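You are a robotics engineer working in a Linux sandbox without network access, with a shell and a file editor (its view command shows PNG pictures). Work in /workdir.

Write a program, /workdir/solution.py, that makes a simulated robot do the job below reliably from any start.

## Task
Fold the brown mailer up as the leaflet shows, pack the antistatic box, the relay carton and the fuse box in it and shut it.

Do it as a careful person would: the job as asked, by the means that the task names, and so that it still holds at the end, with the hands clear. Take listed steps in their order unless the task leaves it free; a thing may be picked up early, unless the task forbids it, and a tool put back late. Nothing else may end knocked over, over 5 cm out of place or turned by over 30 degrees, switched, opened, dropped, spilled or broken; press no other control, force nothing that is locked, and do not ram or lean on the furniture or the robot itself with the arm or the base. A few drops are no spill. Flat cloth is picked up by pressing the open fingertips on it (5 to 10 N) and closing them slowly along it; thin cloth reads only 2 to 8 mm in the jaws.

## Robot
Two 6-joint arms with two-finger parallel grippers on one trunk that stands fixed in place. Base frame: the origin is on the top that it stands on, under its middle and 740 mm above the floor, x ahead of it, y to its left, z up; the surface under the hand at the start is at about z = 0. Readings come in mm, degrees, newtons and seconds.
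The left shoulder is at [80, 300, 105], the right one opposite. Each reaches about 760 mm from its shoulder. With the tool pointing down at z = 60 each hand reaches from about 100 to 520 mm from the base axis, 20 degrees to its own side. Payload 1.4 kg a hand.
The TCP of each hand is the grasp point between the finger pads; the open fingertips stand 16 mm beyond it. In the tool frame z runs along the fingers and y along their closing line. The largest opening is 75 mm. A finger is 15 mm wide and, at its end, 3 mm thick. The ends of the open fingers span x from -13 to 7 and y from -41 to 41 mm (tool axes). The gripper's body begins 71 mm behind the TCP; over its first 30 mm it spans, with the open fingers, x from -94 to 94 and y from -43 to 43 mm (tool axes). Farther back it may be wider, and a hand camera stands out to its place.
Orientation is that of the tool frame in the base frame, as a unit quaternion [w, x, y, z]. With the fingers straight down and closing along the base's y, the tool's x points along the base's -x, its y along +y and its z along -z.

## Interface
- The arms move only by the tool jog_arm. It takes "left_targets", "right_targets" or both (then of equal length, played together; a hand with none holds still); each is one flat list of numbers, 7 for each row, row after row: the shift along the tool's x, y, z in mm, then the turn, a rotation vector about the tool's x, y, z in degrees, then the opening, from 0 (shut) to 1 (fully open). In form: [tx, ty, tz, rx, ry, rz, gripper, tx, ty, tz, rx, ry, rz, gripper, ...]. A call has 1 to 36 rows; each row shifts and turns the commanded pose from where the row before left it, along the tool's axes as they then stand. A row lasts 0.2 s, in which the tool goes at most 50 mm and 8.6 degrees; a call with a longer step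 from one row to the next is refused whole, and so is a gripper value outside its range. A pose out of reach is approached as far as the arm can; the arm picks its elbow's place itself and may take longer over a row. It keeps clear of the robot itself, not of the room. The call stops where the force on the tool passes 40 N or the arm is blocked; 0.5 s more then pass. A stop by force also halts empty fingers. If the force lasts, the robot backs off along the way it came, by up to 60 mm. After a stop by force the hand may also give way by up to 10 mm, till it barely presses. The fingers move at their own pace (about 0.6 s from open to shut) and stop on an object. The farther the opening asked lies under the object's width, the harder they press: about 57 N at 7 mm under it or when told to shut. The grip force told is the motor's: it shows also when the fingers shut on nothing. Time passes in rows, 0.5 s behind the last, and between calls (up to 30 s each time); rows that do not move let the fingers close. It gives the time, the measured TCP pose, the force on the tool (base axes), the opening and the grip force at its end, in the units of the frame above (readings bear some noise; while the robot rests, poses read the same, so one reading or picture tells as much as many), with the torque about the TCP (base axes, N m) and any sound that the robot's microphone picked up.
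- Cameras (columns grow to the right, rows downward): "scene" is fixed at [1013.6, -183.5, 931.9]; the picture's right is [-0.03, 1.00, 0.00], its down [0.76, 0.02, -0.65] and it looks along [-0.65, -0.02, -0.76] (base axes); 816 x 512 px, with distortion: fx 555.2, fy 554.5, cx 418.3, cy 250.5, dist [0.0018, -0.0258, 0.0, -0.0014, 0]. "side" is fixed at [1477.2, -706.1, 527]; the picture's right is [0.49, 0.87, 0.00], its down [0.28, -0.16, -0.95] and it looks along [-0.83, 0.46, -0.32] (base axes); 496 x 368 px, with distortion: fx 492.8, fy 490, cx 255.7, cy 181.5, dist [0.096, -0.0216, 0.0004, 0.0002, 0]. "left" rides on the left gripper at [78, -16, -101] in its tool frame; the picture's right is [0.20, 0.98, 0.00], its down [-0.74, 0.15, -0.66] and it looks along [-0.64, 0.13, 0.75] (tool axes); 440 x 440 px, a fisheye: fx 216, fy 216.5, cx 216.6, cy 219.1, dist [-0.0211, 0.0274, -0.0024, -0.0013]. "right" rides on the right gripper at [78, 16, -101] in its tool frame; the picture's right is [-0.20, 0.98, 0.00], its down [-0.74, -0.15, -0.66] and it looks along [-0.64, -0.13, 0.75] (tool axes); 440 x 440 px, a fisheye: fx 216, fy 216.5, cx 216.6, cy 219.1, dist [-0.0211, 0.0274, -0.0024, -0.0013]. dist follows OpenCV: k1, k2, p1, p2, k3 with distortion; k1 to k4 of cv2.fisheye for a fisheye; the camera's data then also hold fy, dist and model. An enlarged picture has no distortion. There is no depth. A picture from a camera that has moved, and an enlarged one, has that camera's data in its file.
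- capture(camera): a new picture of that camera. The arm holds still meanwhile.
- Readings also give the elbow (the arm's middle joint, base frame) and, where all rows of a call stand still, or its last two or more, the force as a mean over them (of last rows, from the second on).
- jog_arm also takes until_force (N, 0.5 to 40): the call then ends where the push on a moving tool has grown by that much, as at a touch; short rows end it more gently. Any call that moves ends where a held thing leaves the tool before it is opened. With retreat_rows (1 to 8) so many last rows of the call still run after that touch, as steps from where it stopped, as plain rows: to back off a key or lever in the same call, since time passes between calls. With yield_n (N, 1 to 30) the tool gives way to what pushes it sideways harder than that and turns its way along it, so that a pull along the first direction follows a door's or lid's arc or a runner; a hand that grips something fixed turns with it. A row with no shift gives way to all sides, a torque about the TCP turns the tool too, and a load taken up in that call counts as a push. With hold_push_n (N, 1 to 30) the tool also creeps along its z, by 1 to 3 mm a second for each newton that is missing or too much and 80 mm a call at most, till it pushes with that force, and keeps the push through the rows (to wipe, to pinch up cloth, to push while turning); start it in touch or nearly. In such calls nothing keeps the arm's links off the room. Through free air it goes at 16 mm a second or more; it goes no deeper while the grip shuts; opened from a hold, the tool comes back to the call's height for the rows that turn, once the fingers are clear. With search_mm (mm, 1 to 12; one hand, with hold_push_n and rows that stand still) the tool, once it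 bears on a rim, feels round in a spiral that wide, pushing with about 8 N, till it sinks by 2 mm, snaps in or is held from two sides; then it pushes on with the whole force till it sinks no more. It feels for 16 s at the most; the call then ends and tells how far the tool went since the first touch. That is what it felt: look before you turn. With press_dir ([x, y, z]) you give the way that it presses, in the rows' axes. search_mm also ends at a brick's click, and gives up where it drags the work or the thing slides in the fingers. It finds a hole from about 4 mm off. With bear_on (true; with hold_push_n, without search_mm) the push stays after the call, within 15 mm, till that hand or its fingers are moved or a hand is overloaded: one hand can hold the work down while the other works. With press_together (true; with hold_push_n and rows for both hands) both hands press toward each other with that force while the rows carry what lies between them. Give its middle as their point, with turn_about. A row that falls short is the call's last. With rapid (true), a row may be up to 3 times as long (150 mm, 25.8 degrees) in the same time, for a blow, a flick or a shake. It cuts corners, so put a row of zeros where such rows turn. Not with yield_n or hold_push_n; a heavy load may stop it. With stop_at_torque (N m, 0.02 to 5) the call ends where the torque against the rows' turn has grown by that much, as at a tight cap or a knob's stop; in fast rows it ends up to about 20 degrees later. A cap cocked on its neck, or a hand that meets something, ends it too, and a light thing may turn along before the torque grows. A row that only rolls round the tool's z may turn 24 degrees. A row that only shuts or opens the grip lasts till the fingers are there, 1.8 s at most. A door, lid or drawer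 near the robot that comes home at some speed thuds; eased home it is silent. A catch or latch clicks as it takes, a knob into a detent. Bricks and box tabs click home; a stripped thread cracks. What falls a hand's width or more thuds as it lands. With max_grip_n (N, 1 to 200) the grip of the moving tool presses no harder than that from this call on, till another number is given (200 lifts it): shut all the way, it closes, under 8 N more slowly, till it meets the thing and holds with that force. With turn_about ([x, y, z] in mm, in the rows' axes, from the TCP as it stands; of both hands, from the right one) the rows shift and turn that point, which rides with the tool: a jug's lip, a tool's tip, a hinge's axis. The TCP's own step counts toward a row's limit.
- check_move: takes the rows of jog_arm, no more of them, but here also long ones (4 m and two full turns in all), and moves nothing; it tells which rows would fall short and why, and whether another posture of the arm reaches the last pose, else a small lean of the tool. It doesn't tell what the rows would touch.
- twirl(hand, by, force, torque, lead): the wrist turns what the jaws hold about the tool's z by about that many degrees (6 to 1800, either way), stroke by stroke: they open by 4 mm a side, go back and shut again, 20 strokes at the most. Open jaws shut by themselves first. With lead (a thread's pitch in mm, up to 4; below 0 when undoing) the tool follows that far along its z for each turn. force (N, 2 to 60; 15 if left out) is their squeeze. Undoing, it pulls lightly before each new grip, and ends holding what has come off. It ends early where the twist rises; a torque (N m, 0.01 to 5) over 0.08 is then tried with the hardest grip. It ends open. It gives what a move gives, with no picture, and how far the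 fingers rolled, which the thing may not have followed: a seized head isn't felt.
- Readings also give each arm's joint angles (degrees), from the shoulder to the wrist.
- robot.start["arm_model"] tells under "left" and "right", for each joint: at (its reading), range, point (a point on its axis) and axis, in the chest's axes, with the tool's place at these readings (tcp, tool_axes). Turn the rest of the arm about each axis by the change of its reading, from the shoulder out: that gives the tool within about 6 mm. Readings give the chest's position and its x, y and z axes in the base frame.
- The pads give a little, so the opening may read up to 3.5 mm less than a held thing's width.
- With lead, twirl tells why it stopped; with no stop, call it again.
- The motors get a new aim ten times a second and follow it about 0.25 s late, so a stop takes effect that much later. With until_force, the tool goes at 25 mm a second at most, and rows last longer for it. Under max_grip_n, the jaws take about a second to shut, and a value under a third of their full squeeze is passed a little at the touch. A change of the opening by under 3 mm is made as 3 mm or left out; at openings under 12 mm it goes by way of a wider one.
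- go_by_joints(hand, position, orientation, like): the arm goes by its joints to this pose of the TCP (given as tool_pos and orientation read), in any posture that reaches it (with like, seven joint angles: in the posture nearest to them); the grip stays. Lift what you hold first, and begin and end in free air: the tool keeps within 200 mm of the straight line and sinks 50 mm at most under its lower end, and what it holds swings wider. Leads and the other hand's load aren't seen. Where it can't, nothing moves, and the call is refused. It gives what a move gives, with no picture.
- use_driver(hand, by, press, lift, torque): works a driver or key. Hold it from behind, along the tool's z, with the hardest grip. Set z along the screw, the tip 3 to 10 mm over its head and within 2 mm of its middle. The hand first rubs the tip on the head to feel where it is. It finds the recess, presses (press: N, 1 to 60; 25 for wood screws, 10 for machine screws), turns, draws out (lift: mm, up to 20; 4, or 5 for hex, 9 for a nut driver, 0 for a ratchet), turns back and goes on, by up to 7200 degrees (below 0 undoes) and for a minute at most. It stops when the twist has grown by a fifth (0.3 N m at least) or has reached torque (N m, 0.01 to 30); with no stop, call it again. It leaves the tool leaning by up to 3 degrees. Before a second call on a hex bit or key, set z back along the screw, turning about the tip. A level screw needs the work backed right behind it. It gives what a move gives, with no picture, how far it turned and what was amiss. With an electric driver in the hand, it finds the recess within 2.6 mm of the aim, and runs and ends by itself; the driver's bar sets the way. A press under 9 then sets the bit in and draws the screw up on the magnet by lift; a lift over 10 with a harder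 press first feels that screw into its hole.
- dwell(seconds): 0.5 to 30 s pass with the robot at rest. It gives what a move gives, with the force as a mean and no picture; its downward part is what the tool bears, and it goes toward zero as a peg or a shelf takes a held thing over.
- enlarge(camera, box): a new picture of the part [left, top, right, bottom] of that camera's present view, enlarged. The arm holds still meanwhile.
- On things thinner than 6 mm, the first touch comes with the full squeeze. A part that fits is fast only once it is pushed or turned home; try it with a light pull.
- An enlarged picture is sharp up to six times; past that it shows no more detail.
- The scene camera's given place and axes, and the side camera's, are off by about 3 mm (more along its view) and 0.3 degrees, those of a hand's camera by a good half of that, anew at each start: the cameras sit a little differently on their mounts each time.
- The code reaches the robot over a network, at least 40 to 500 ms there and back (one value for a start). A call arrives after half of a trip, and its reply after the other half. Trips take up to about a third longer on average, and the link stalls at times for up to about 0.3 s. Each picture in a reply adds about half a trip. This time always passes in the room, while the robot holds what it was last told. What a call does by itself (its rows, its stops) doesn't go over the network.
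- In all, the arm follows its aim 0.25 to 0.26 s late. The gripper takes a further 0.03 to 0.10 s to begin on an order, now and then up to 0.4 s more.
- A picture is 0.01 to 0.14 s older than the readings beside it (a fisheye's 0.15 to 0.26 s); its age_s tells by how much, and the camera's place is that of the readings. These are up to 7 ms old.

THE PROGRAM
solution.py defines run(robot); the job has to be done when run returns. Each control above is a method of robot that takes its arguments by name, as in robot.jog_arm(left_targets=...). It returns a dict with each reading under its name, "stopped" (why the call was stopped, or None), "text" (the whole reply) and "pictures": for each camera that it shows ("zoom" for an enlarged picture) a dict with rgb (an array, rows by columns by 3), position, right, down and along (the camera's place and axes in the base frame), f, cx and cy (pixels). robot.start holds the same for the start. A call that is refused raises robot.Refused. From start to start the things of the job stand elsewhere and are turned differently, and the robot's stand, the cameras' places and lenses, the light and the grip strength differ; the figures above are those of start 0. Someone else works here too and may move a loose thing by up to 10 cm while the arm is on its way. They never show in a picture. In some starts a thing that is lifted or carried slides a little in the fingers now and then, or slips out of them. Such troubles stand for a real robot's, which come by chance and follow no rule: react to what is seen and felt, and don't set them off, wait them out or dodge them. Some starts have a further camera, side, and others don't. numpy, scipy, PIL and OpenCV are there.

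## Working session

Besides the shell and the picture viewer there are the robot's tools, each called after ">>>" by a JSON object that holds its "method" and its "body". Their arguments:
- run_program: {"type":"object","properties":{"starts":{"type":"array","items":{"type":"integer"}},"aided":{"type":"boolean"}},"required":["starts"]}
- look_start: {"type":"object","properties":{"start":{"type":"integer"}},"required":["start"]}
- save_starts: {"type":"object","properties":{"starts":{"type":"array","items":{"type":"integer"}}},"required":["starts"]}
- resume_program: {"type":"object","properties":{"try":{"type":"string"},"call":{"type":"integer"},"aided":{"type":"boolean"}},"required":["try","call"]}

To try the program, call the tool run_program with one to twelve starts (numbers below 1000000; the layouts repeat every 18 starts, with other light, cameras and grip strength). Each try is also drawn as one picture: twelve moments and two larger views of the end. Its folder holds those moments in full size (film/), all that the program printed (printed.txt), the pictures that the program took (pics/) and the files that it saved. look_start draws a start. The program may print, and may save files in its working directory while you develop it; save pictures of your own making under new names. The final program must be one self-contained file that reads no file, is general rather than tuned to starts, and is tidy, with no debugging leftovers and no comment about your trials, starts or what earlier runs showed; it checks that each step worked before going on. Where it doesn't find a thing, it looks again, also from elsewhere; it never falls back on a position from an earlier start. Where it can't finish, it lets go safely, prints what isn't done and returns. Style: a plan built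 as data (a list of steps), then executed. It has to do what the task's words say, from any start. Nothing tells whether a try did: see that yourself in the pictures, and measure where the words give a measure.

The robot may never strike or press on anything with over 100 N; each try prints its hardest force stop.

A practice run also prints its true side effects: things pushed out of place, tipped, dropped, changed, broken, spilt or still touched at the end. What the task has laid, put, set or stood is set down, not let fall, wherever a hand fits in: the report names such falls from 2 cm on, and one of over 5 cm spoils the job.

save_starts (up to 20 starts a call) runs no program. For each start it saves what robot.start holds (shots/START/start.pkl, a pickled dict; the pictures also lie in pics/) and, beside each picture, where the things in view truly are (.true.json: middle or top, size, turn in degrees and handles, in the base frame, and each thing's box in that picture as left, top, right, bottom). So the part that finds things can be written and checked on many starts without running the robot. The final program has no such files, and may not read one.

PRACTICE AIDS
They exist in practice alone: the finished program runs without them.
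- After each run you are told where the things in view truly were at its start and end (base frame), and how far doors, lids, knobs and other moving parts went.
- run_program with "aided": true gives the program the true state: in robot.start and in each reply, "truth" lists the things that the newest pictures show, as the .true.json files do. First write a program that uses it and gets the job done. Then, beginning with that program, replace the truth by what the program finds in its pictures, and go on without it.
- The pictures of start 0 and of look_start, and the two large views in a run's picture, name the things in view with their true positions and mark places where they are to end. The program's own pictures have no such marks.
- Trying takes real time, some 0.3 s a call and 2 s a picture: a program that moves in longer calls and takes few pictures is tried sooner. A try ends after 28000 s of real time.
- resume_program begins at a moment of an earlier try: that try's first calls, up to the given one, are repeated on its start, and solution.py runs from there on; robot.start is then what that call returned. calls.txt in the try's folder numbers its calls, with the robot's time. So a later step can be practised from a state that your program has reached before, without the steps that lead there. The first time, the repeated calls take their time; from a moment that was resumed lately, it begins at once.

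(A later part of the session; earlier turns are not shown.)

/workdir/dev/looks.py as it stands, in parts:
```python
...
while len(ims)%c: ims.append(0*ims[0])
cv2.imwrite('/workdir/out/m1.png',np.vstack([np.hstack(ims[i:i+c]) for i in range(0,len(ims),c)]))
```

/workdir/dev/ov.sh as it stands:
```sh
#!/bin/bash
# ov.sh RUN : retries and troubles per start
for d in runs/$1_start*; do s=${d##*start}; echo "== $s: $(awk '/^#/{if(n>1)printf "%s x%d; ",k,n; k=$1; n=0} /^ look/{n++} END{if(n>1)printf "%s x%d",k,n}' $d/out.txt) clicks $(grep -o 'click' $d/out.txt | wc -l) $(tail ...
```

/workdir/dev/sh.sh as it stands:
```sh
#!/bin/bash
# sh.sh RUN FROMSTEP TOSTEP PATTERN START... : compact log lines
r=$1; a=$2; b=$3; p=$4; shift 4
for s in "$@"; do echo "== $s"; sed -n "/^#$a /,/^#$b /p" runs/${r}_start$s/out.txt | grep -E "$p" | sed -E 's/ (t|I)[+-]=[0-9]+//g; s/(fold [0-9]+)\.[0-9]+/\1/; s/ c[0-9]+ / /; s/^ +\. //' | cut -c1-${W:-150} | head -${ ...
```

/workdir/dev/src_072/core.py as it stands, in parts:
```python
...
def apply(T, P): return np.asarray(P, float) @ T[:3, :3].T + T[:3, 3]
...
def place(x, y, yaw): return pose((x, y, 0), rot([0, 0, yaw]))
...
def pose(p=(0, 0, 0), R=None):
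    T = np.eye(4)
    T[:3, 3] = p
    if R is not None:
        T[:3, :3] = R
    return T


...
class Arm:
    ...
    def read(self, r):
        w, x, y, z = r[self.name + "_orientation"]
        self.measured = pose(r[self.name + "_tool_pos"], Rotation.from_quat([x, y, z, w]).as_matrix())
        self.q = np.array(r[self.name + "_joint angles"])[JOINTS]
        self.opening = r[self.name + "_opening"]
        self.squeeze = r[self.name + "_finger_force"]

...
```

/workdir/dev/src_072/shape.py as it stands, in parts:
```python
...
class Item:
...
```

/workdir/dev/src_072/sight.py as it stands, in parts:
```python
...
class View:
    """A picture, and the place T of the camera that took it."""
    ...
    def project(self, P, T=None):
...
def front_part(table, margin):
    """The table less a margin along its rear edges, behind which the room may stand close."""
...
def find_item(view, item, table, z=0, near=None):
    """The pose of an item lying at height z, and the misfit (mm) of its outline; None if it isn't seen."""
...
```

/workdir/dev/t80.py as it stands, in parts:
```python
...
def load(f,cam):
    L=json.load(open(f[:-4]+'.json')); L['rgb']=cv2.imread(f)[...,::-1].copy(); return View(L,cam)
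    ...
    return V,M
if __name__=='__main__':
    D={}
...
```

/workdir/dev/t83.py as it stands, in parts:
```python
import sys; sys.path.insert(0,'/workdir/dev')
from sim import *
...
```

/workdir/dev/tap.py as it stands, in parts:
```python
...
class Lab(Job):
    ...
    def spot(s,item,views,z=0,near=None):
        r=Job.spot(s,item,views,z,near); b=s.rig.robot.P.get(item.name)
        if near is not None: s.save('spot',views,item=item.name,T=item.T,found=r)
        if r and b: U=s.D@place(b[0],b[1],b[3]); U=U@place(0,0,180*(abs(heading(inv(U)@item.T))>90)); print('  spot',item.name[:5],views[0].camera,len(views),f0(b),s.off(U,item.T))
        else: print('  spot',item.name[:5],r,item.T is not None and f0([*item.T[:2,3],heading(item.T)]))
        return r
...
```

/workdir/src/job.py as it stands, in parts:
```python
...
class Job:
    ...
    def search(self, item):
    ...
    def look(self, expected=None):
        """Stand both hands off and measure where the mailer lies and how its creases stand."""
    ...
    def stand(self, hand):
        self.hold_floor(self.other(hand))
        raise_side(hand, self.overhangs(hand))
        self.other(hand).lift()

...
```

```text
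truly, at the start (base frame, mm): brown mailer middle [266.0, 218.0, 2.0], turned 19.0 degrees; antistatic box middle [388.0, -221.0, 9.0], turned 47.0 degrees; brown mailer inside top [264.0, 222.0, 3.0], turned 19.0 degrees; relay carton middle [248.0, -111.0, 9.0], turned -56.0 degrees; fuse box middle [347.0, -53.0, 9.0], turned -115.0 degrees; brown mailer right outer wall middle [400.0, 265.0, 2.0], turned to 0.0 degrees (shut 90.0, open 0.0); brown mailer right wall top middle [435.0, 278.0, 2.0], turned to 0.0 degrees (shut 90.0, open 0.0); brown mailer right inner wall middle [470.0, 290.0, 2.0], turned to 0.0 degrees (shut 90.0, open 0.0); brown mailer right back ear middle [360.0, 356.0, 2.0], turned to 0.0 degrees (shut 90.0, open 0.0); brown mailer right front ear middle [426.0, 169.0, 2.0], turned to -0.0 degrees (shut 90.0, open 0.0); brown mailer back wall middle [232.0, 313.0, 2.0], turned to -0.0 degrees (shut 90.0, open 0.0); brown mailer right lid wing middle [314.0, 448.0, 2.0], turned to 0.0 degrees (shut 90.0, open 0.0); brown mailer front wall middle [299.0, 123.0, 2.0], turned to 0.0 degrees (shut 90.0, open 0.0); brown mailer lid middle [199.0, 406.0, 2.0], turned to 0.0 degrees (shut 90.0, open 0.0); brown mailer left back ear middle [105.0, 267.0, 2.0], turned to 0.0 degrees (shut 90.0, open 0.0); brown mailer left outer wall middle [131.0, 171.0, 2.0], turned to 0.0 degrees (shut 90.0, open 0.0)
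truly, at the end (base frame, mm): brown mailer middle [346.0, 26.0, 2.0], turned 85.0 degrees; antistatic box middle [307.0, 9.0, 12.0], turned 85.0 degrees; relay carton middle [369.0, 69.0, 12.0], turned 87.0 degrees; fuse box middle [366.0, -15.0, 12.0], turned -96.0 degrees; brown mailer right wall top middle [355.0, 131.0, 69.0], turned to 93.9 degrees (shut 90.0, open 0.0); brown mailer left wall top middle [336.0, -78.0, 69.0], turned to 92.8 degrees (shut 90.0, open 0.0); brown mailer left outer wall middle [335.0, -82.0, 36.0], turned to 89.6 degrees (shut 90.0, open 0.0); brown mailer right outer wall middle [356.0, 134.0, 36.0], turned to 89.6 degrees (shut 90.0, open 0.0); brown mailer left front ear middle [372.0, -82.0, 35.0], turned to 89.6 degrees (shut 90.0, open 0.0); brown mailer right lid wing middle [355.0, 122.0, 42.0], turned to 91.5 degrees (shut 90.0, open 0.0); brown mailer left lid wing middle [337.0, -69.0, 42.0], turned to 92.7 degrees (shut 90.0, open 0.0); brown mailer left inner wall middle [336.0, -75.0, 36.0], turned to 86.6 degrees (shut 90.0, open 0.0); brown mailer right inner wall middle [355.0, 127.0, 36.0], turned to 85.5 degrees (shut 90.0, open 0.0); brown mailer lid middle [345.0, 26.0, 67.0], turned to 90.9 degrees (shut 90.0, open 0.0); brown mailer front wall middle [412.0, 20.0, 35.0], turned to 89.2 degrees (shut 90.0, open 0.0); brown mailer tuck flap middle [409.0, 20.0, 34.0], turned to 88.7 degrees (shut 90.0, open 0.0)
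truly, parts that move: brown mailer right outer wall turns from 90 (shut) to 0 (open) degrees: 0 at the start, -4.1 to 90.4 on the way, 89.6 at the end; brown mailer right wall top turns from 90 (shut) to 0 (open) degrees: 0 at the start, -1.4 to 98.8 on the way, 93.9 at the end; brown mailer right inner wall turns from 90 (shut) to 0 (open) degrees: 0 at the start, 0 to 114.5 on the way, 85.5 at the end; brown mailer right back ear turns from 90 (shut) to 0 (open) degrees: 0 at the start, -76.5 to 159.6 on the way, 89.6 at the end; brown mailer right front ear turns from 90 (shut) to 0 (open) degrees: -0 at the start, -74.8 to 152.8 on the way, 89.6 at the end; brown mailer back wall turns from 90 (shut) to 0 (open) degrees: -0 at the start, -0.1 to 92.1 on the way, 91.1 at the end; brown mailer right lid wing turns from 90 (shut) to 0 (open) degrees: 0 at the start, -0.7 to 167.6 on the way, 91.5 at the end; brown mailer front wall turns from 90 (shut) to 0 (open) degrees: 0 at the start, -0.2 to 160.4 on the way, 89.2 at the end
```

```bash
cd /workdir; dev/ov.sh 072; grep -H "\. home" runs/072_*/out.txt | cut -c1-150; for s in 79 82 83 84 86 87 88 89 90 91 92 93; do grep -A8 FORCED runs/072_start$s/out.txt | grep -E "FORCED|on item|shove|spot" | cut -c1-150; done
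```

```text
== 79: #1 x2; #5 x2; #13 x4 clicks 0 
      1 FAILED roll a side wall over and lock it
== 82: #1 x2;  clicks 4  L=86[91] T=80[89]
== 83: #1 x2; #20 x2; #21 x2; #26 x2 clicks 4  L=86[91] T=99[89]
      1 pack the fuse box: the fuse box is nowhere to be seen
== 84: #1 x2; #5 x2;  clicks 4  L=88[91]
== 86: #1 x2; #20 x2; #21 x5 clicks 4 
      1 FAILED pack the fuse box
      3 pack the fuse box: a thing can't be taken up, or there is no free place for it
== 87: #1 x2; #7 x2; #20 x2;  clicks 4  L=86[91]
      1 pack the fuse box: the fuse box is nowhere to be seen
== 88: #1 x2; #5 x2;  clicks 4  L=86[91]
== 89: #5 x2;  clicks 4  L=86[91]
      1 pry up a side panel: the right hand can't reach
== 90: #5 x2; #20 x2; #21 x3;  clicks 4  L=86[91] T=82[89]
== 91: #1 x2; #5 x2; #20 x2; #21 x2;  clicks 4  L=86[91]
== 92: #20 x2; #21 x2;  clicks 4  L=87[91] T=74[89]
== 93: #1 x3; #20 x2;  clicks 4  L=87[91]
runs/072_start82/out.txt:   . home c668 r(8,-45,66) e(3,-0,-6) o0.0 g39 N2/12 t+=94 L=91 t-=92 I+=85 I-=87 T=89 (1.6,2.1,0.3)
runs/072_start83/out.txt:   . home c743 l(7,-43,64) e(2,2,-8) o0.0 g44 N13/1 I-=86 t-=94 t+=92 I+=87 L=91 T=89 (0.8,1.9,0.1)
runs/072_start84/out.txt:   . home c665 r(9,-45,62) e(4,0,-10) o0.0 g39 N0/10 t-=93 t+=94 I-=87 I+=86 L=91 (-0.3,0.7,0.6)
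runs/072_start87/out.txt:   . home c741 r(9,-44,64) e(4,1,-8) o0.0 g44 N3/11 t+=94 I+=86 t-=92 I-=88 L=91 (0.5,0.7,-0.1)
runs/072_start88/out.txt:   . home c681 r(8,-44,67) e(3,1,-5) o0.0 g35 N0/13 t+=94 I+=86 t-=93 I-=86 L=91 T=89 (0.4,1.7,0.1)
runs/072_start89/out.txt:   . home c678 r(7,-43,66) e(2,2,-6) o0.0 g37 N2/12 t+=94 I+=86 t-=93 I-=87 L=91 (0.8,-0.2,0.3)
runs/072_start90/out.txt:   . home c687 l(8,-44,65) e(3,1,-7) o0.0 g42 N13/1 I-=85 t-=94 I+=87 t+=92 L=91 T=89 (-0.5,1.1,-0.1)
runs/072_start91/out.txt:   . home c715 r(8,-44,67) e(3,1,-5) o0.0 g40 N2/13 t+=93 t-=93 I+=86 I-=86 L=91 (0.5,1.3,-0.3)
runs/072_start92/out.txt:   . home c706 r(9,-46,63) e(4,-1,-9) o0.0 g39 N1/11 t+=94 I+=85 t-=92 I-=87 L=91 T=89 (0.1,1.5,-0.1)
runs/072_start93/out.txt:   . home c703 r(10,-46,67) e(5,-1,-5) o0.0 g40 N1/11 t+=94 I+=86 L=91 t-=93 I-=87 (-0.7,-0.8,0.7)
  FORCED SHOVE True
   . on item c501 l(53,-32,23) e(-1,1,2) o0.0 g40 N7/18 I-=86 t-=94 t+=80 I+=99 (0.5,4.5,-0.5)
   . shove c502 l(48,-29,23) e(5,-4,2) o0.0 g40 N6/17 I-=86 t-=94 t+=80 I+=99 (0.5,4.5,-0.5)
   . shove c503 l(48,-28,23) e(5,-3,2) o0.0 g40 N8/17 I-=86 t-=94 t+=80 I+=99 (0.5,4.5,-0.5)
   . shove c504 l(47,-28,23) e(4,-3,2) o0.0 g40 N8/17 I-=86 t-=94 t+=80 I+=99 (0.5,4.5,-0.5)
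  spot relay right 1 410,-1,12,-90,0 (11.4,-5.6,0.1)
  FORCED SHOVE False
   . on item c568 r(42,-51,23) e(-0,-0,3) o0.0 g43 N18/7 I-=86 t-=93 t+=94 I+=86 (0.5,4.2,-0.7)
   . shove c569 r(39,-30,23) e(-1,-2,3) o0.0 g43 N17/6 I-=86 t-=93 t+=94 I+=86 (0.5,4.2,-0.7)
  spot fuse  False 401,-81,89
  spot fuse  False 401,-81,89
  spot fuse  False 401,-81,89
  spot fuse  False 401,-81,89
  FORCED SHOVE False
   . on item c542 l(59,-39,24) e(1,2,3) o0.0 g39 N4/17 t+=80 I+=99 t-=91 I-=90 (-2.0,1.0,-0.1)
   . shove c543 l(44,-27,24) e(1,-2,3) o0.0 g40 N6/16 t+=80 I+=99 t-=91 I-=89 (-2.0,1.0,-0.1)
  spot relay right 1 394,74,12,86,0 (5.1,-5.0,1.3)
  spot fuse  False 288,-260,-30
  FORCED SHOVE False
   . on item c546 l(56,-37,21) e(0,0,0) o0.0 g40 N5/16 t-=87 L=-17 (0.9,0.3,0.6)
   . shove c547 l(45,-30,22) e(2,-5,1) o0.0 g40 N6/16 t-=88 L=-17 (0.9,0.3,0.6)
   . shove c548 l(44,-29,22) e(1,-4,1) o0.0 g40 N7/16 t-=88 L=-17 (0.9,0.3,0.6)
   . shove c549 l(43,-26,22) e(-0,-1,1) o0.0 g40 N5/16 t-=88 L=-17 (0.9,0.3,0.6)
  spot relay right 1 408,79,12,-88,0 (5.9,-6.6,2.2)
  FORCED SHOVE True
   . on item c476 l(50,-32,23) e(0,1,2) o0.0 g40 N6/17 I-=86 t-=94 I+=99 t+=80 W+=8 (-0.2,1.2,-0.2)
   . shove c477 l(47,-29,23) e(4,-4,2) o0.0 g40 N6/16 I-=86 t-=94 I+=99 t+=80 W+=8 (-0.2,1.2,-0.2)
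   . shove c478 l(46,-29,23) e(3,-4,2) o0.0 g40 N7/16 I-=86 t-=94 I+=99 t+=80 W+=8 (-0.2,1.2,-0.2)
   . shove c479 l(46,-28,23) e(3,-3,2) o0.0 g40 N5/17 I-=86 t-=94 I+=99 t+=80 W+=8 (-0.2,1.2,-0.2)
  spot relay right 1 389,8,12,90,0 (5.1,-4.3,1.0)
  FORCED SHOVE True
   . on item c553 r(63,-37,19) e(1,1,-1) o0.0 g44 N17/6 I-=86 t-=93 I+=87 t+=93 (-1.1,1.0,-0.3)
   . shove c554 r(40,-27,20) e(-0,1,-0) o0.0 g44 N18/4 I-=87 t-=93 I+=87 t+=93 (-1.1,1.0,-0.3)
  spot fuse  right 1 387,-74,12,93,0 (1.9,-4.5,-0.8)
  FORCED SHOVE False
   . on item c525 l(61,-33,21) e(-0,3,-0) o0.0 g40 N6/17 t+=80 t-=95 I+=99 I-=86 (1.5,0.8,-0.4)
   . shove c526 l(48,-24,21) e(5,1,-0) o0.0 g40 N7/17 t+=80 t-=95 I+=99 I-=86 (1.5,0.8,-0.4)
   . shove c527 l(48,-24,21) e(5,1,-0) o0.0 g40 N8/18 t+=80 t-=95 I+=99 I-=86 (1.5,0.8,-0.4)
   . shove c528 l(47,-24,21) e(4,1,-0) o0.0 g40 N9/18 t+=80 t-=95 I+=99 I-=86 (1.5,0.8,-0.4)
  spot relay right 1 371,80,12,91,0 (7.2,-4.7,1.5)
  FORCED SHOVE True
   . on item c585 r(64,-31,22) e(0,1,2) o0.0 g36 N17/8 t+=95 t-=93 I+=86 I-=86 (0.6,1.6,-0.5)
   . shove c586 r(38,-28,23) e(-2,-0,3) o0.0 g36 N19/6 t+=95 t-=93 I+=86 I-=86 (0.6,1.6,-0.5)
  spot fuse  right 1 381,1,12,92,0 (3.7,-4.1,-0.2)
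  FORCED SHOVE True
   . on item c514 l(51,-34,21) e(0,1,-0) o0.0 g42 N6/16 t+=80 I+=99 t-=90 I-=90 (0.4,1.1,-0.0)
   . shove c515 l(45,-27,21) e(2,-2,-0) o0.0 g42 N5/16 t+=80 I+=99 t-=91 I-=90 (0.4,1.1,-0.0)
  spot relay right 1 393,80,12,-89,0 (2.8,-2.8,0.9)
  spot fuse  False 312,-300,-30
  FORCED SHOVE False
   . on item c573 r(51,-40,21) e(0,3,1) o0.0 g43 N17/7 t+=95 I+=86 t-=90 I-=90 (1.3,1.9,0.1)
   . shove c574 r(39,-28,21) e(-1,0,1) o0.0 g43 N17/6 t+=95 I+=86 t-=90 I-=90 (1.3,1.9,0.1)
  spot fuse  right 1 390,-13,12,-87,0 (3.8,-3.0,0.3)
```

```bash
cd /workdir; W=170 N=70 dev/sh.sh 072 12 14 '.' 79; W=170 N=60 dev/sh.sh 072 18 22 '.' 86
```

```text
== 79
#12 stand a side panel up t=533
in r(233,-9,14) e(15,-3,-7) o0.0 g45 N20/13 (2.0,2.0,0.7)
raise 18 r(229,-7,36) e(5,-1,-1) o0.0 g47 N20/1 O-=6 (2.0,2.0,0.7)
raise 28 r(217,-8,58) e(2,-2,1) o0.0 g46 N18/4 O-=13 (2.0,2.0,0.7)
raise 40 r(201,-7,77) e(1,-1,1) o0.0 g47 N18/3 O-=21 (2.0,2.0,0.7)
raise 55 r(176,-7,94) e(1,-1,-1) o0.0 g46 N18/2 O-=36 (2.0,2.0,0.7)
raise 75 r(136,-7,111) e(-1,-1,3) o0.0 g46 N18/6 FE-=83 O-=58 (2.0,2.0,0.7)
raise 95 r(97,-7,114) e(-3,-1,5) o0.0 g46 N18/4 FE-=88 O-=79 (2.0,2.0,0.7)
 look18 0.85 t=565 M=(362,31,89) moved(0.8,0.2,0.0) err(-1.2,-1.7,-0.7) O-=36[36][15]
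#13 roll a side wall over and lock it t=565
wall pinch l(64,-71,45) e(-1,0,1) o2.6 g59 N2/1  (0.3,-0.3,0.7)
wall held l(65,-64,42) e(0,3,-2) o2.6 g60 N16/1 F=88 (0.3,-0.3,0.7)
again r(99,-5,78) e(-2,1,7) o32.2 g0 F106.2,-5.3,63.1/92.0,-5.3,92.0 N17/3 F=88 FE-=90 O-=90 (0.3,-0.3,0.7)
over 81 r(96,-5,68) e(-2,1,-0) o32.2 g0 F106.5,-5.5,56.3/84.6,-5.4,79.9 N16/6 F=88 FE-=90 O-=90 (0.3,-0.3,0.7)
over 76 r(96,-5,55) e(3,1,-10) o32.2 g1 F108.9,-4.8,45.0/83.4,-5.0,64.7 N16/3 F=88 FE-=89 O-=87 (0.3,-0.3,0.7)
over 69 r(97,-5,47) e(2,1,-12) o32.2 g1 F111.0,-5.3,38.7/83.8,-5.3,55.9 N16/5 F=88 FE-=89 O-=88 (0.3,-0.3,0.7)
over 58 r(99,-6,36) e(1,0,-14) o32.2 g2 F113.6,-5.9,29.1/84.5,-5.9,43.0 N16/5 F=88 FE-=90 O-=90 (0.3,-0.3,0.7)
over 45 r(93,-6,31) e(-1,0,-10) o32.2 g1 F108.5,-5.9,26.9/77.2,-5.7,34.5 N15/3 F=88 FE-=90 O-=90 (0.3,-0.3,0.7)
in r(92,-7,24) e(-11,-1,5) o32.5 g3 F108.1,-6.6,25.2/75.7,-6.6,23.4 N15/7 F=88 FE-=90 O-=90 (0.3,-0.3,0.7)
shut r(103,-6,22) e(-2,-0,-4) o8.2 g55 N17/6 F=88 FE-=90 O-=90 (1.3,-0.3,0.7)
down r(104,-6,20) e(-1,-0,8) o8.6 g22 N15/24 F=88 FE-=90 O-=90 (1.3,-0.3,0.7)
top r(103,-6,75) e(-1,0,4) o0.0 g46 N15/23 F=88 FE-=86 O-=50 (1.3,-0.3,0.7)
top r(95,-4,69) e(-9,2,-2) o0.0 g45 N15/27 F=88 FE-=87 O-=58 B=85 BE-=102 (1.3,-0.3,0.7)
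 look19 0.83 t=626 M=(364,31,89) moved(-0.1,-2.0,0.2) err(-1.4,-1.7,-0.5) F=90[89] B=85[85] O-=51[51][34][75]
wall pinch l(65,-66,41) e(-0,0,-3) o2.5 g59 N1/1 (1.4,-0.3,0.5)
wall held l(67,-65,37) e(2,2,-7) o2.5 g60 N14/2 (1.4,-0.3,0.5)
again r(102,-4,68) e(1,2,-3) o32.0 g0 F109.9,-4.3,54.0/94.7,-4.7,82.2 N14/3 O-=83 (1.4,-0.3,0.5)
over 81 r(102,-3,56) e(2,3,-12) o32.0 g0 F113.0,-3.5,45.0/90.5,-3.4,67.7 N14/4 O-=78 (1.4,-0.3,0.5)
over 76 r(101,-4,56) e(2,2,-9) o32.2 g1 F113.9,-3.5,45.7/88.6,-3.5,65.7 N15/3 O-=80 BE-=92 (1.4,-0.3,0.5)
over 69 r(102,-4,54) e(1,2,-5) o32.2 g1 F115.9,-3.8,45.5/89.0,-3.7,63.2 N14/5 O-=81 (1.4,-0.3,0.5)
over 58 r(102,-4,55) e(-1,2,5) o32.2 g2 F116.5,-4.1,47.4/88.0,-3.9,62.4 N14/7 O-=82 (1.4,-0.3,0.5)
over 45 r(100,-4,25) e(2,2,-16) o32.0 g1 F115.6,-4.0,21.4/84.3,-4.2,28.3 N14/2 O-=89 (1.4,-0.3,0.5)
in r(91,-9,15) e(-18,-3,-5) o31.9 g0 F107.3,-9.1,15.3/75.4,-9.4,14.0 N13/4 O-=89 (1.4,-0.3,0.5)
shut r(102,-8,15) e(-3,-2,-11) o8.2 g59 N15/6 O-=90 (2.4,0.8,-0.5)
down r(102,-8,12) e(-3,-2,0) o8.8 g22 N13/22 O-=90 (2.4,0.8,-0.5)
top r(102,-6,71) e(1,0,-0) o0.0 g46 N15/22 FE-=86 (1.4,0.7,0.5)
top r(104,-4,66) e(2,2,-5) o0.0 g46 N14/28 FE-=86 (1.4,0.7,0.5)
 look20 0.83 t=691 M=(365,32,89) moved(0.4,-1.5,-0.3) err(-1.0,-2.2,-0.8) F=90[88] B=86[86] O-=50[49][34][75] FE-=79[86]
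wall pinch l(65,-67,43) e(-0,-0,-1) o2.6 g60 N1/2 FE-=86 (1.1,-0.7,0.8)
wall held l(67,-66,40) e(2,1,-4) o2.5 g60 N15/2 FE-=86 (1.1,-0.7,0.8)
again r(103,-6,73) e(2,0,2) o32.2 g0 F110.4,-5.6,58.5/95.3,-5.8,87.0 N15/5 FE-=89 O-=84 (1.1,-0.7,0.8)
over 81 r(102,-4,57) e(2,2,-12) o32.2 g0 F113.9,-3.9,45.3/91.1,-3.6,68.0 N14/3 FE-=89 O-=78 (1.1,-0.7,0.8)
over 76 r(103,-3,56) e(3,3,-9) o32.3 g1 F115.7,-3.4,46.1/90.3,-3.4,66.1 N14/4 FE-=88 O-=77 (1.1,-0.7,0.8)
over 69 r(105,-4,56) e(2,2,-3) o32.5 g2 F118.3,-4.1,47.4/91.2,-4.1,65.4 N14/6 FE-=88 O-=77 (1.1,-0.7,0.8)
over 58 r(103,-4,56) e(-3,2,6) o32.0 g2 F117.0,-4.2,48.7/88.9,-4.3,63.9 N15/9 FE-=89 O-=79 (1.1,-0.7,0.8)
over 45 r(101,-4,28) e(2,2,-13) o31.7 g1 F116.4,-3.7,24.2/85.5,-3.8,31.3 N13/5 FE-=90 O-=89 (1.1,-0.7,0.8)
in r(92,-9,14) e(-17,-3,-6) o31.6 g0 F108.1,-8.9,14.4/76.6,-9.2,13.1 N14/5 FE-=90 O-=89 (1.1,-0.7,0.8)
shut r(103,-7,15) e(-3,-1,-11) o8.2 g60 N16/5 FE-=90 O-=90 BE-=90 (2.0,0.3,-0.2)
down r(103,-8,12) e(-3,-2,-0) o8.6 g23 N15/19 FE-=90 O-=90 BE-=90 (2.1,-0.7,-0.2)
top r(102,-6,73) e(-0,0,2) o0.0 g46 N15/22 FE-=86 (2.0,0.3,-0.2)
top r(100,-4,68) e(-2,2,-3) o0.0 g46 N15/27 FE-=86 BE-=92 (2.0,0.3,-0.2)
 look21 0.83 t=756 M=(367,32,88) moved(0.5,-2.1,-0.2) err(-1.6,-2.4,-0.0) F=90[88] B=85[85] O-=52[51][34][75]
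wall pinch l(65,-66,43) e(-0,1,-1) o2.5 g60 N2/1 FE-=86 T=0 (1.7,0.4,0.0)
wall held l(66,-65,40) e(1,2,-4) o2.5 g60 N16/2 FE-=86 T=0 (0.7,0.3,0.0)
again r(103,-5,71) e(2,1,0) o31.9 g0 F111.0,-4.7,56.8/96.0,-4.9,84.9 N16/2 FE-=89 O-=82 T=0 (0.7,0.3,0.0)
over 81 r(103,-3,56) e(2,3,-12) o32.0 g0 F114.0,-2.7,45.0/91.5,-2.6,67.7 N16/2 FE-=88 O-=77 T=0 (0.7,0.3,0.0)
over 76 r(103,-3,56) e(3,3,-9) o32.2 g1 F115.6,-2.8,46.1/90.3,-2.8,66.0 N16/5 FE-=89 O-=79 BE-=91 T=0 (0.7,0.3,0.0)
over 69 r(104,-3,56) e(1,3,-3) o32.2 g2 F117.3,-2.8,47.5/90.5,-2.7,65.3 N16/6 FE-=89 O-=79 BE-=92 T=0 (0.7,0.3,0.0)
over 58 r(103,-3,54) e(-2,3,4) o32.3 g2 F116.9,-2.9,46.1/88.5,-3.0,61.5 N17/9 FE-=89 O-=83 BE-=93 T=0 (0.7,0.3,0.0)
over 45 r(101,-4,27) e(2,2,-13) o32.0 g0 F116.3,-3.7,23.9/85.0,-3.9,30.8 N16/2 FE-=90 O-=89 T=0 (0.7,0.3,0.0)
in r(92,-8,13) e(-17,-2,-6) o31.9 g0 F108.0,-8.3,14.0/76.1,-8.6,12.8 N16/5 FE-=90 O-=89 T=0 (0.7,0.3,0.0)
shut r(103,-7,14) e(-3,-1,-12) o8.2 g60 N16/7 FE-=90 O-=90 T=0 (1.6,1.4,0.0)
down r(103,-8,11) e(-3,-2,-1) o8.8 g23 N15/21 FE-=90 O-=90 T=0 (1.6,1.4,0.0)
top r(103,-5,72) e(1,1,1) o0.0 g46 N16/21 FE-=86 T=0 (1.6,1.4,0.0)
top r(104,-3,67) e(2,3,-4) o0.0 g47 N16/29 FE-=86 T=0 (1.6,1.4,0.0)
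 look22 0.84 t=820 M=(369,32,88) moved(-0.6,-1.3,-0.0) err(-2.2,-2.6,-0.1) F=90[88] B=85[85] O-=51[50][75] FE-=79[86]
FAILED roll a side wall over and lock it
== 86
#18 roll a side wall over and lock it t=718
again l(109,-9,69) e(8,-3,-1) o32.2 g0 F116.8,-9.2,55.1/101.4,-9.2,83.4 N8/19 FE+=90 O+=90 BE+=90 (1.6,0.7,0.1)
over 81 l(110,-9,70) e(3,-3,2) o32.4 g1 F121.0,-9.3,58.1/98.8,-9.2,81.7 N7/19 FE+=90 O+=90 BE+=90 (1.6,0.7,0.1)
over 76 l(109,-10,66) e(2,-4,1) o32.4 g1 F121.3,-9.7,55.8/96.4,-9.6,76.6 N8/17 FE+=90 O+=90 BE+=90 (1.6,0.7,0.1)
over 69 l(107,-10,60) e(-2,-4,0) o32.6 g2 F120.9,-9.7,50.4/93.9,-9.4,68.6 N7/18 FE+=90 O+=90 BE+=90 (1.6,0.7,0.1)
over 58 l(105,-10,49) e(-3,-4,-1) o32.6 g2 F119.8,-9.6,41.4/90.8,-9.4,56.4 N7/18 FE+=90 O+=90 BE+=90 (1.6,0.7,0.1)
over 45 l(95,-8,36) e(-5,-2,-5) o32.4 g0 F111.1,-8.2,31.6/79.7,-8.0,39.9 N3/18 FE+=90 O+=90 BE+=90 (1.6,0.7,0.1)
in l(95,-9,19) e(-11,-3,-0) o31.9 g1 F110.4,-8.6,20.4/78.6,-8.7,18.5 N4/18 FE+=90 O+=90 BE+=90 (1.6,0.7,0.1)
shut l(105,-10,21) e(-1,-4,-5) o8.4 g45 N6/20 FE+=90 O+=90 BE+=90 (-0.4,0.7,-0.9)
  NOTE heard: click, click
down l(105,-9,15) e(-0,-3,3) o9.1 g19 N27/19 FE+=90 O+=90 BE+=90 (-0.4,0.7,-0.9)
 look23 0.78 t=769 M=(369,33,89) moved(-1.6,-0.0,-0.6) err(-1.2,-0.7,0.4) F=90[89] B=91[89] O+=91[90][99]
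#19 pack the antistatic box t=769
  spot antis False 272,-324,165
  spot antis right 3 272,-320,9,166,0 (-1.0,-3.1,1.4)
  spot antis right 1 342,26,12,-92,0 (3.4,-1.3,0.7)
 look26 0.82 t=816 M=(369,33,89) moved(-0.1,-0.4,0.1) err(-1.3,-1.1,0.4)
#20 pack the relay carton t=816
  spot relay False 376,-332,165
  spot relay right 3 371,-326,9,-14,0 (-2.8,-3.2,2.9)
  spot relay right 1 404,86,12,87,0 (6.1,-5.1,-0.4)
  FORCED SHOVE False
 look29 0.81 t=866 M=(371,36,89) moved(3.4,-1.9,-0.4) err(2.0,-1.0,0.1)
rim r(97,-36,67) e(5,2,-6) o35.5 g0 F97.5,-54.0,66.9/97.0,-18.5,67.1 N1/16 (-2.0,1.0,-0.1)
on item l(59,-39,24) e(1,2,3) o0.0 g39 N4/17 (-2.0,1.0,-0.1)
shove l(44,-27,24) e(1,-2,3) o0.0 g40 N6/16 (-2.0,1.0,-0.1)
  spot relay right 1 394,74,12,86,0 (5.1,-5.0,1.3)
 look31 0.82 t=907 M=(371,35,89) moved(-0.7,0.2,0.0) err(1.4,-0.8,0.1)
#21 pack the fuse box t=907
  spot fuse  False 288,-260,-30
  spot fuse  right 3 290,-254,9,-31,0 (2.5,-0.7,0.3)
  spot fuse  False 408,-23,89
  spot fuse  False 408,-23,89
  spot fuse  False 408,-23,89
  spot fuse  False 408,-23,89
  spot fuse  False 408,-23,89
  spot fuse  right 3 407,-23,12,89,0 (288.1,20.3,9.4)
 look34 0.83 t=966 M=(371,35,89) moved(0.1,0.1,-0.0) err(1.5,-1.7,0.1)
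 look35 0.84 t=973 M=(371,35,89) moved(-0.3,-0.0,0.0) err(1.2,-1.7,0.1)
pack the fuse box: a thing can't be taken up, or there is no free place for it
 look36 0.83 t=990 M=(371,35,89) moved(0.1,0.1,-0.0) err(1.4,-1.6,0.1)
pack the fuse box: a thing can't be taken up, or there is no free place for it
 look37 0.81 t=1006 M=(371,35,89) moved(-0.1,-0.1,-0.0) err(1.3,-1.7,0.0)
pack the fuse box: a thing can't be taken up, or there is no free place for it
 look38 0.83 t=1023 M=(371,35,89) moved(-0.2,0.0,0.0) err(1.1,-1.7,0.0)
FAILED pack the fuse box
```

```bash
cd /workdir; export OMP_NUM_THREADS=1 OPENBLAS_NUM_THREADS=1; grep -c "spot.*False" runs/07[02]_*/out.txt runs/069_*/out.txt | grep -v ":0"; cat > dev/t84.py <<'EOF'
import sys; sys.path.insert(0,'/workdir/dev')
from tap import *
def unpack(d):
    L=dict(d['lens']); L['rgb']=cv2.imdecode(L['rgb'],1); v=View(L,d['camera']); v.T=d['T']; v.table=d['table']; v.posture=d['posture']; return v
if __name__=='__main__':
    ims=[]
    for d in sys.argv[1:]:
        for f in sorted(glob.glob(f'/workdir/runs/{d}/look*.pkl')):
            e=pickle.load(open(f,'rb'))
            if e['kind']=='spot' and not e['found']:
                v=unpack(e['views'][0]); it=Item(e['item'],*ITEMS[e['item']]); b=e['P'][e['item']]; U=e['D']@pose((0,0,b[2]-9),None)@place(b[0],b[1],b[3])
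                r=find_item(v,it,front_part(e['table'],150),3 if b[2]>11 else 0,e['T'][:3,3])
                px=v.project(apply(U,it.corners)); im=v.lens['rgb'][...,::-1].copy()
                for p in px: cv2.circle(im,tuple(np.round(p).astype(int)),2,(0,255,0),-1)
                print(f[-22:],e['item'],r and r[1],v.table*100)
                cv2.putText(im,f[-13:],(5,15),0,0.5,(255,255,255)); ims.append(im)
    ims=ims[:9]
    while len(ims)%3: ims.append(0*ims[0])
    cv2.imwrite('/workdir/out/m1.png',np.vstack([np.hstack(ims[i:i+3]) for i in range(0,len(ims),3)]))
EOF
python3 dev/t84.py 072_start86 072_start83 072_start87 072_start92
```

```text
runs/070_start57/out.txt:1
runs/070_start59/out.txt:1
runs/070_start61/out.txt:1
runs/070_start64/out.txt:3
runs/070_start65/out.txt:4
runs/070_start68/out.txt:2
runs/070_start69/out.txt:4
runs/070_start71/out.txt:5
runs/070_start72/out.txt:2
runs/070_start73/out.txt:1
runs/072_start82/out.txt:2
runs/072_start83/out.txt:11
runs/072_start84/out.txt:1
runs/072_start86/out.txt:9
runs/072_start87/out.txt:7
runs/072_start88/out.txt:2
runs/072_start89/out.txt:4
runs/072_start90/out.txt:3
runs/072_start91/out.txt:3
runs/072_start92/out.txt:3
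runs/072_start93/out.txt:3
runs/069_start55/out.txt:1
runs/069_start56/out.txt:1
runs/069_start57/out.txt:1
runs/069_start59/out.txt:1
runs/069_start60/out.txt:1
runs/069_start61/out.txt:2
runs/069_start67/out.txt:1
072_start86/look02.pkl antistatic box 13.49864068449743 [  6.5 -18.5]
072_start86/look24.pkl antistatic box 12.149809058002495 [  6.5 -17.5]
072_start86/look27.pkl relay carton 5.543235463258456 [  6.5 -17.5]
072_start86/look32.pkl fuse box 16.029072963662298 [  6.5 -17.5]
072_start86/look33.pkl fuse box 5.356854810684532 [  6.5 -17.5]
072_start83/look04.pkl fuse box 6.114317559767839 [ 10.5 -26.5]
072_start83/look32.pkl fuse box 7.207504133644662 [  9.5 -26.5]
072_start83/look34.pkl fuse box 4.695842554952663 [  9.5 -26.5]
072_start87/look33.pkl fuse box 6.717262052264846 [  1.5 -22.5]
072_start87/look34.pkl fuse box 6.91710577508715 [  1.5 -22.5]
072_start92/look26.pkl relay carton 4.56057838372915 [  5.5 -19.5]
072_start92/look31.pkl fuse box 5.328446420697538 [  5.5 -19.5]
072_start92/look32.pkl fuse box 7.1308328454107555 [  5.5 -19.5]
```

View /workdir/out/m1.png

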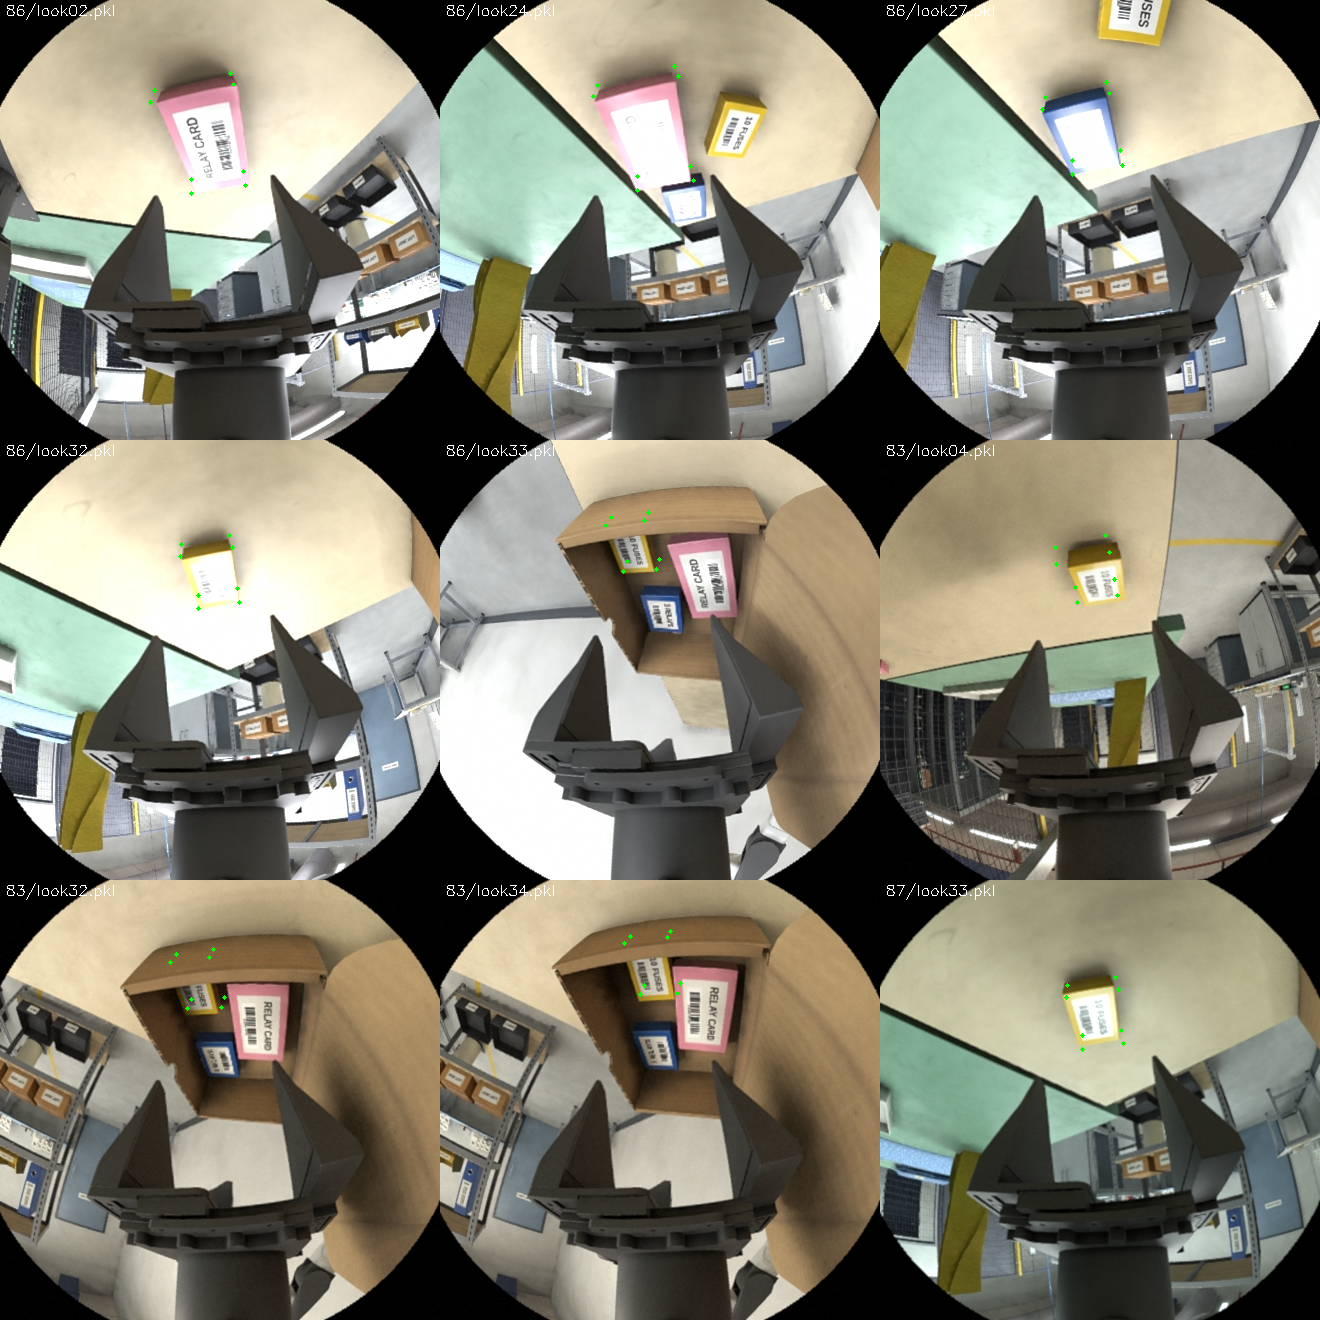

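```bash
cd /workdir; export OMP_NUM_THREADS=1 OPENBLAS_NUM_THREADS=1; cat > /tmp/t.py <<'EOF'
import sys; sys.path.insert(0,'/workdir/dev')
from t84 import *
for f in sorted(glob.glob('/workdir/runs/072_start8[2-4]/look*.pkl')):
    e=pickle.load(open(f,'rb'))
    if e['kind']=='spot' and e['P'][e['item']][2]>11:
        b=e['P'][e['item']]; U=e['D']@place(b[0],b[1],b[3])
        print(f[-22:],e['item'],e['found'],(inv(e['M'])@e['views'][0]['T'])[:3,3],(inv(e['M'])@U)[:2,3],(inv(e['M'])@e['T'])[:2,3])
EOF
python3 /tmp/t.py; cat > dev/t85.py <<'EOF'
import re,glob,sys
for f in sorted(glob.glob('/workdir/runs/06[5-9]_start*/out.txt')+glob.glob('/workdir/runs/07[0-9]_start*/out.txt')):
    t=open(f).read()
    for m in re.finditer(r'#(12|17) stand.*?\n(.*?)#(13|18) roll.*?\n(.*?)\n look(.*?)\n',t,re.S):
        st,ro,lk=m[2],m[4],m[5]
        o=re.findall(r'look.*O([+-])=(\d+)\[(\d+)\] I[+-]=(-?\d+)\[(-?\d+)\]',st)
        if not o: continue
        k=re.escape(o[-1][0]); r95=re.findall(r'raise 95 c\d+ .\((.*?)\)(.*)',st)[-1]
        g=lambda tag:(re.search(tag+r' c\d+ .*?F[-\d.,]+/([-\d.]+),[-\d.]+,([-\d.]+)',ro) or (0,0,0))
        p=lambda tag:f'{float(g(tag)[1]):.0f},{float(g(tag)[2]):.0f}'
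        top=re.search(f' t{k}=\\d+\\[(\\d+)',lk); inn=re.search(f' I{k}=\\d+\\[(\\d+)',lk)
        print(f[14:17],f[23:25],m[3],'r95',r95[0],*re.findall(f'O{k}=\\d+',r95[1]),'outer',o[-1][2],'in',o[-1][4],'|',p('again'),p('over 81'),p('over 76'),p('over 69'),'| I',inn and inn[1],'clicks',ro.count('click'),'tops',ro.count('. top'),'ease',ro.count('over 76')-1)
EOF
python3 dev/t85.py | awk '{print}' | sort -k9,9n | cut -c1-110 | head -50
```

```text
072_start82/look25.pkl antistatic box True [-118.6    2.3  191.3] [-11.6  24.6] [-10.1  26. ]
072_start82/look28.pkl relay carton True [-57.3  40.7 175.7] [ 47.8 -22.8] [ 49.7 -25.7]
072_start82/look31.pkl fuse box True [-145.9   41.6  185.7] [-36.5 -23.4] [-37.  -25.4]
072_start83/look24.pkl antistatic box True [-117.1   -0.1  201.2] [-16.6  25.4] [-7.3 24.2]
072_start83/look27.pkl relay carton True [-53.4  42.2 189. ] [ 41.9 -29.1] [ 53.6 -33.9]
072_start83/look29.pkl relay carton True [-63.2  42.2 188.7] [ 39.8 -27.2] [ 51.2 -32.7]
072_start83/look32.pkl fuse box False [-163.6   40.   187. ] [-62.8 -31.6] [-58. -39.]
072_start83/look34.pkl fuse box False [-147.3   40.8  188.6] [-62.4 -13.1] [-40. -28.]
072_start84/look26.pkl antistatic box True [-116.3    0.4  192.7] [-14.6  22.5] [-10.7  23.8]
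072_start84/look29.pkl relay carton True [-61.   40.1 184. ] [ 43.  -25.1] [ 47.2 -27.1]
072_start84/look32.pkl fuse box True [-144.1   38.6  183.8] [-42.  -25.7] [-39.4 -26.5]
066 30 13 r95 101,-13,104 O-=86 outer 39 in 15 | 104,84 102,82 100,78 97,74 | I 15 clicks 0 tops 0 ease 2
066 32 13 r95 96,-7,116 O-=79 outer 35 in 15 | 99,84 94,79 91,74 91,71 | I 67 clicks 0 tops 2 ease 2
066 33 13 r95 100,-10,105 O-=85 outer 39 in 15 | 99,84 96,81 94,78 92,72 | I 16 clicks 0 tops 0 ease 2
066 35 13 r95 99,-8,118 O-=77 outer 35 in 15 | 100,86 96,82 92,78 90,71 | I 66 clicks 0 tops 2 ease 1
066 36 13 r95 98,-4,105 O+=91 outer 42 in 1 | 99,85 93,79 91,74 91,73 | I 11 clicks 0 tops 0 ease 2
066 37 13 r95 97,-7,116 O-=82 outer 38 in 14 | 101,84 98,81 96,77 94,72 | I 67 clicks 0 tops 2 ease 1
066 38 13 r95 100,-7,105 O-=88 outer 40 in 14 | 103,83 101,81 100,78 97,72 | I 14 clicks 0 tops 0 ease 2
066 40 13 r95 99,-7,104 O+=91 outer 42 in 1 | 101,82 96,78 94,73 94,72 | I 11 clicks 0 tops 0 ease 2
066 41 13 r95 99,-6,103 O+=90 outer 42 in 1 | 102,82 97,78 96,75 95,72 | I 10 clicks 0 tops 0 ease 2
067 42 13 r95 100,-8,109 O-=82 outer 38 in 16 | 101,86 98,83 97,81 97,78 | I 99 clicks 2 tops 0 ease 0
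067 42 18 r95 100,-9,111 O+=84 outer 38 in 17 | 100,87 98,84 94,78 94,72 | I 99 clicks 2 tops 0 ease 0
067 43 13 r95 95,-6,110 O-=81 outer 36 in 15 | 96,86 89,80 87,73 82,66 | I 99 clicks 2 tops 1 ease 0
067 43 18 r95 99,-8,110 O+=81 outer 36 in 16 | 98,86 93,82 90,77 88,70 | I 99 clicks 2 tops 0 ease 0
067 44 13 r95 100,-5,104 O+=91 outer 42 in 1 | 103,83 101,80 100,78 97,72 | I 99 clicks 2 tops 0 ease 1
067 44 18 r95 96,-7,125 O-=73 outer 32 in 17 | 96,89 89,83 84,73 84,63 | I 99 clicks 2 tops 0 ease 0
067 45 13 r95 101,-6,104 O+=90 outer 42 in 1 | 103,83 100,80 98,77 96,71 | I 99 clicks 2 tops 0 ease 1
067 45 18 r95 98,-7,109 O-=84 outer 38 in 16 | 100,86 96,82 91,73 91,64 | I 99 clicks 2 tops 0 ease 0
067 46 13 r95 96,-8,120 O-=75 outer 34 in 17 | 100,85 96,80 93,74 93,68 | I 99 clicks 2 tops 0 ease 0
067 46 18 r95 99,-8,107 O+=86 outer 39 in 17 | 101,85 98,82 94,76 93,70 | I 99 clicks 2 tops 0 ease 0
067 47 13 r95 99,-6,107 O+=90 outer 42 in 1 | 101,84 96,80 93,75 92,70 | I 100 clicks 2 tops 0 ease 0
067 47 18 r95 98,-7,110 O-=81 outer 37 in 17 | 97,87 92,82 88,74 88,64 | I 99 clicks 2 tops 0 ease 0
067 48 13 r95 100,-6,104 O-=90 outer 42 in 17 | 103,84 100,80 98,76 95,68 | I 100 clicks 2 tops 0 ease 0
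067 48 18 r95 97,-8,105 O+=87 outer 40 in 17 | 100,83 95,79 93,73 91,66 | I 99 clicks 2 tops 0 ease 0
067 50 13 r95 97,-6,117 O-=80 outer 36 in 15 | 101,84 98,81 95,76 94,68 | I 98 clicks 2 tops 0 ease 0
067 50 18 r95 97,-7,111 O+=84 outer 38 in 17 | 100,87 95,82 92,75 92,65 | I 100 clicks 2 tops 0 ease 0
067 51 13 r95 99,-8,109 O-=83 outer 38 in 16 | 99,86 93,81 91,75 89,67 | I 99 clicks 2 tops 0 ease 0
067 51 18 r95 98,-9,110 O+=81 outer 36 in 17 | 98,85 95,81 91,75 90,67 | I 99 clicks 2 tops 0 ease 0
067 53 13 r95 98,-5,113 O-=78 outer 35 in 15 | 98,85 93,80 90,74 89,67 | I 99 clicks 2 tops 0 ease 0
067 53 18 r95 98,-7,110 O+=83 outer 37 in 17 | 98,87 92,82 89,75 88,66 | I 100 clicks 2 tops 0 ease 0
069 54 13 r95 100,-6,105 O+=91 outer 42 in 1 | 102,85 98,83 96,79 93,70 | I 99 clicks 2 tops 0 ease 0
069 54 18 r95 101,-7,106 O-=86 outer 39 in 16 | 103,84 101,82 98,78 95,72 | I 99 clicks 2 tops 0 ease 0
069 55 13 r95 99,-6,110 O-=82 outer 38 in 15 | 100,84 95,79 92,73 88,64 | I 99 clicks 2 tops 0 ease 0
069 55 18 r95 98,-5,120 O+=79 outer 36 in 17 | 102,85 98,82 96,78 95,72 | I 98 clicks 2 tops 0 ease 0
069 56 13 r95 100,-7,107 O-=87 outer 40 in 16 | 101,84 96,80 94,74 93,67 | I 99 clicks 2 tops 0 ease 0
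069 56 18 r95 98,-4,105 O+=85 outer 39 in 18 | 101,83 98,80 95,75 94,66 | I 99 clicks 2 tops 0 ease 0
069 57 13 r95 96,-7,114 O-=83 outer 38 in 15 | 99,85 93,80 92,75 92,71 | I 99 clicks 2 tops 0 ease 0
069 57 18 r95 98,-9,110 O+=81 outer 37 in 16 | 97,86 90,82 86,74 86,64 | I 98 clicks 2 tops 0 ease 0
069 58 13 r95 102,-4,102 O+=91 outer 42 in 1 | 104,82 104,81 103,79 99,75 | I 99 clicks 2 tops 0 ease 0
069 58 18 r95 98,-7,108 O-=83 outer 37 in 17 | 100,86 96,82 92,76 91,66 | I 100 clicks 2 tops 0 ease 0
069 59 13 r95 98,-6,107 O+=91 outer 42 in 1 | 100,85 95,80 93,74 93,71 | I 99 clicks 2 tops 0 ease 0
069 59 18 r95 98,-7,106 O-=86 outer 38 in 17 | 101,84 97,80 93,73 93,64 | I 100 clicks 2 tops 0 ease 0
069 60 13 r95 99,-7,106 O-=85 outer 39 in 16 | 102,84 101,82 100,79 97,76 | I 99 clicks 2 tops 0 ease 0
069 60 18 r95 96,-7,117 O+=73 outer 32 in 20 | 99,84 95,80 92,74 92,66 | I 99 clicks 2 tops 0 ease 0
069 61 13 r95 96,-8,116 O-=80 outer 36 in 15 | 98,86 93,81 91,75 88,68 | I 99 clicks 2 tops 0 ease 0
069 61 18 r95 98,-9,108 O+=80 outer 36 in 16 | 96,86 89,81 85,74 84,64 | I 99 clicks 2 tops 0 ease 0
069 63 13 r95 98,-9,106 O+=90 outer 41 in 1 | 100,84 94,79 91,73 90,68 | I 99 clicks 2 tops 0 ease 0
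069 63 18 r95 98,-8,107 O-=86 outer 38 in 17 | 101,84 97,81 94,75 93,66 | I 99 clicks 2 tops 0 ease 0
069 66 13 r95 99,-7,106 O-=86 outer 39 in 15 | 101,85 98,82 95,78 93,70 | I 99 clicks 2 tops 0 ease 0
069 66 18 r95 99,-7,104 O+=88 outer 40 in 17 | 104,83 101,81 99,76 97,67 | I 99 clicks 2 tops 0 ease 0
069 67 13 r95 98,-6,107 O+=90 outer 41 in 1 | 101,83 96,79 94,74 93,71 | I 100 clicks 2 tops 0 ease 0
```

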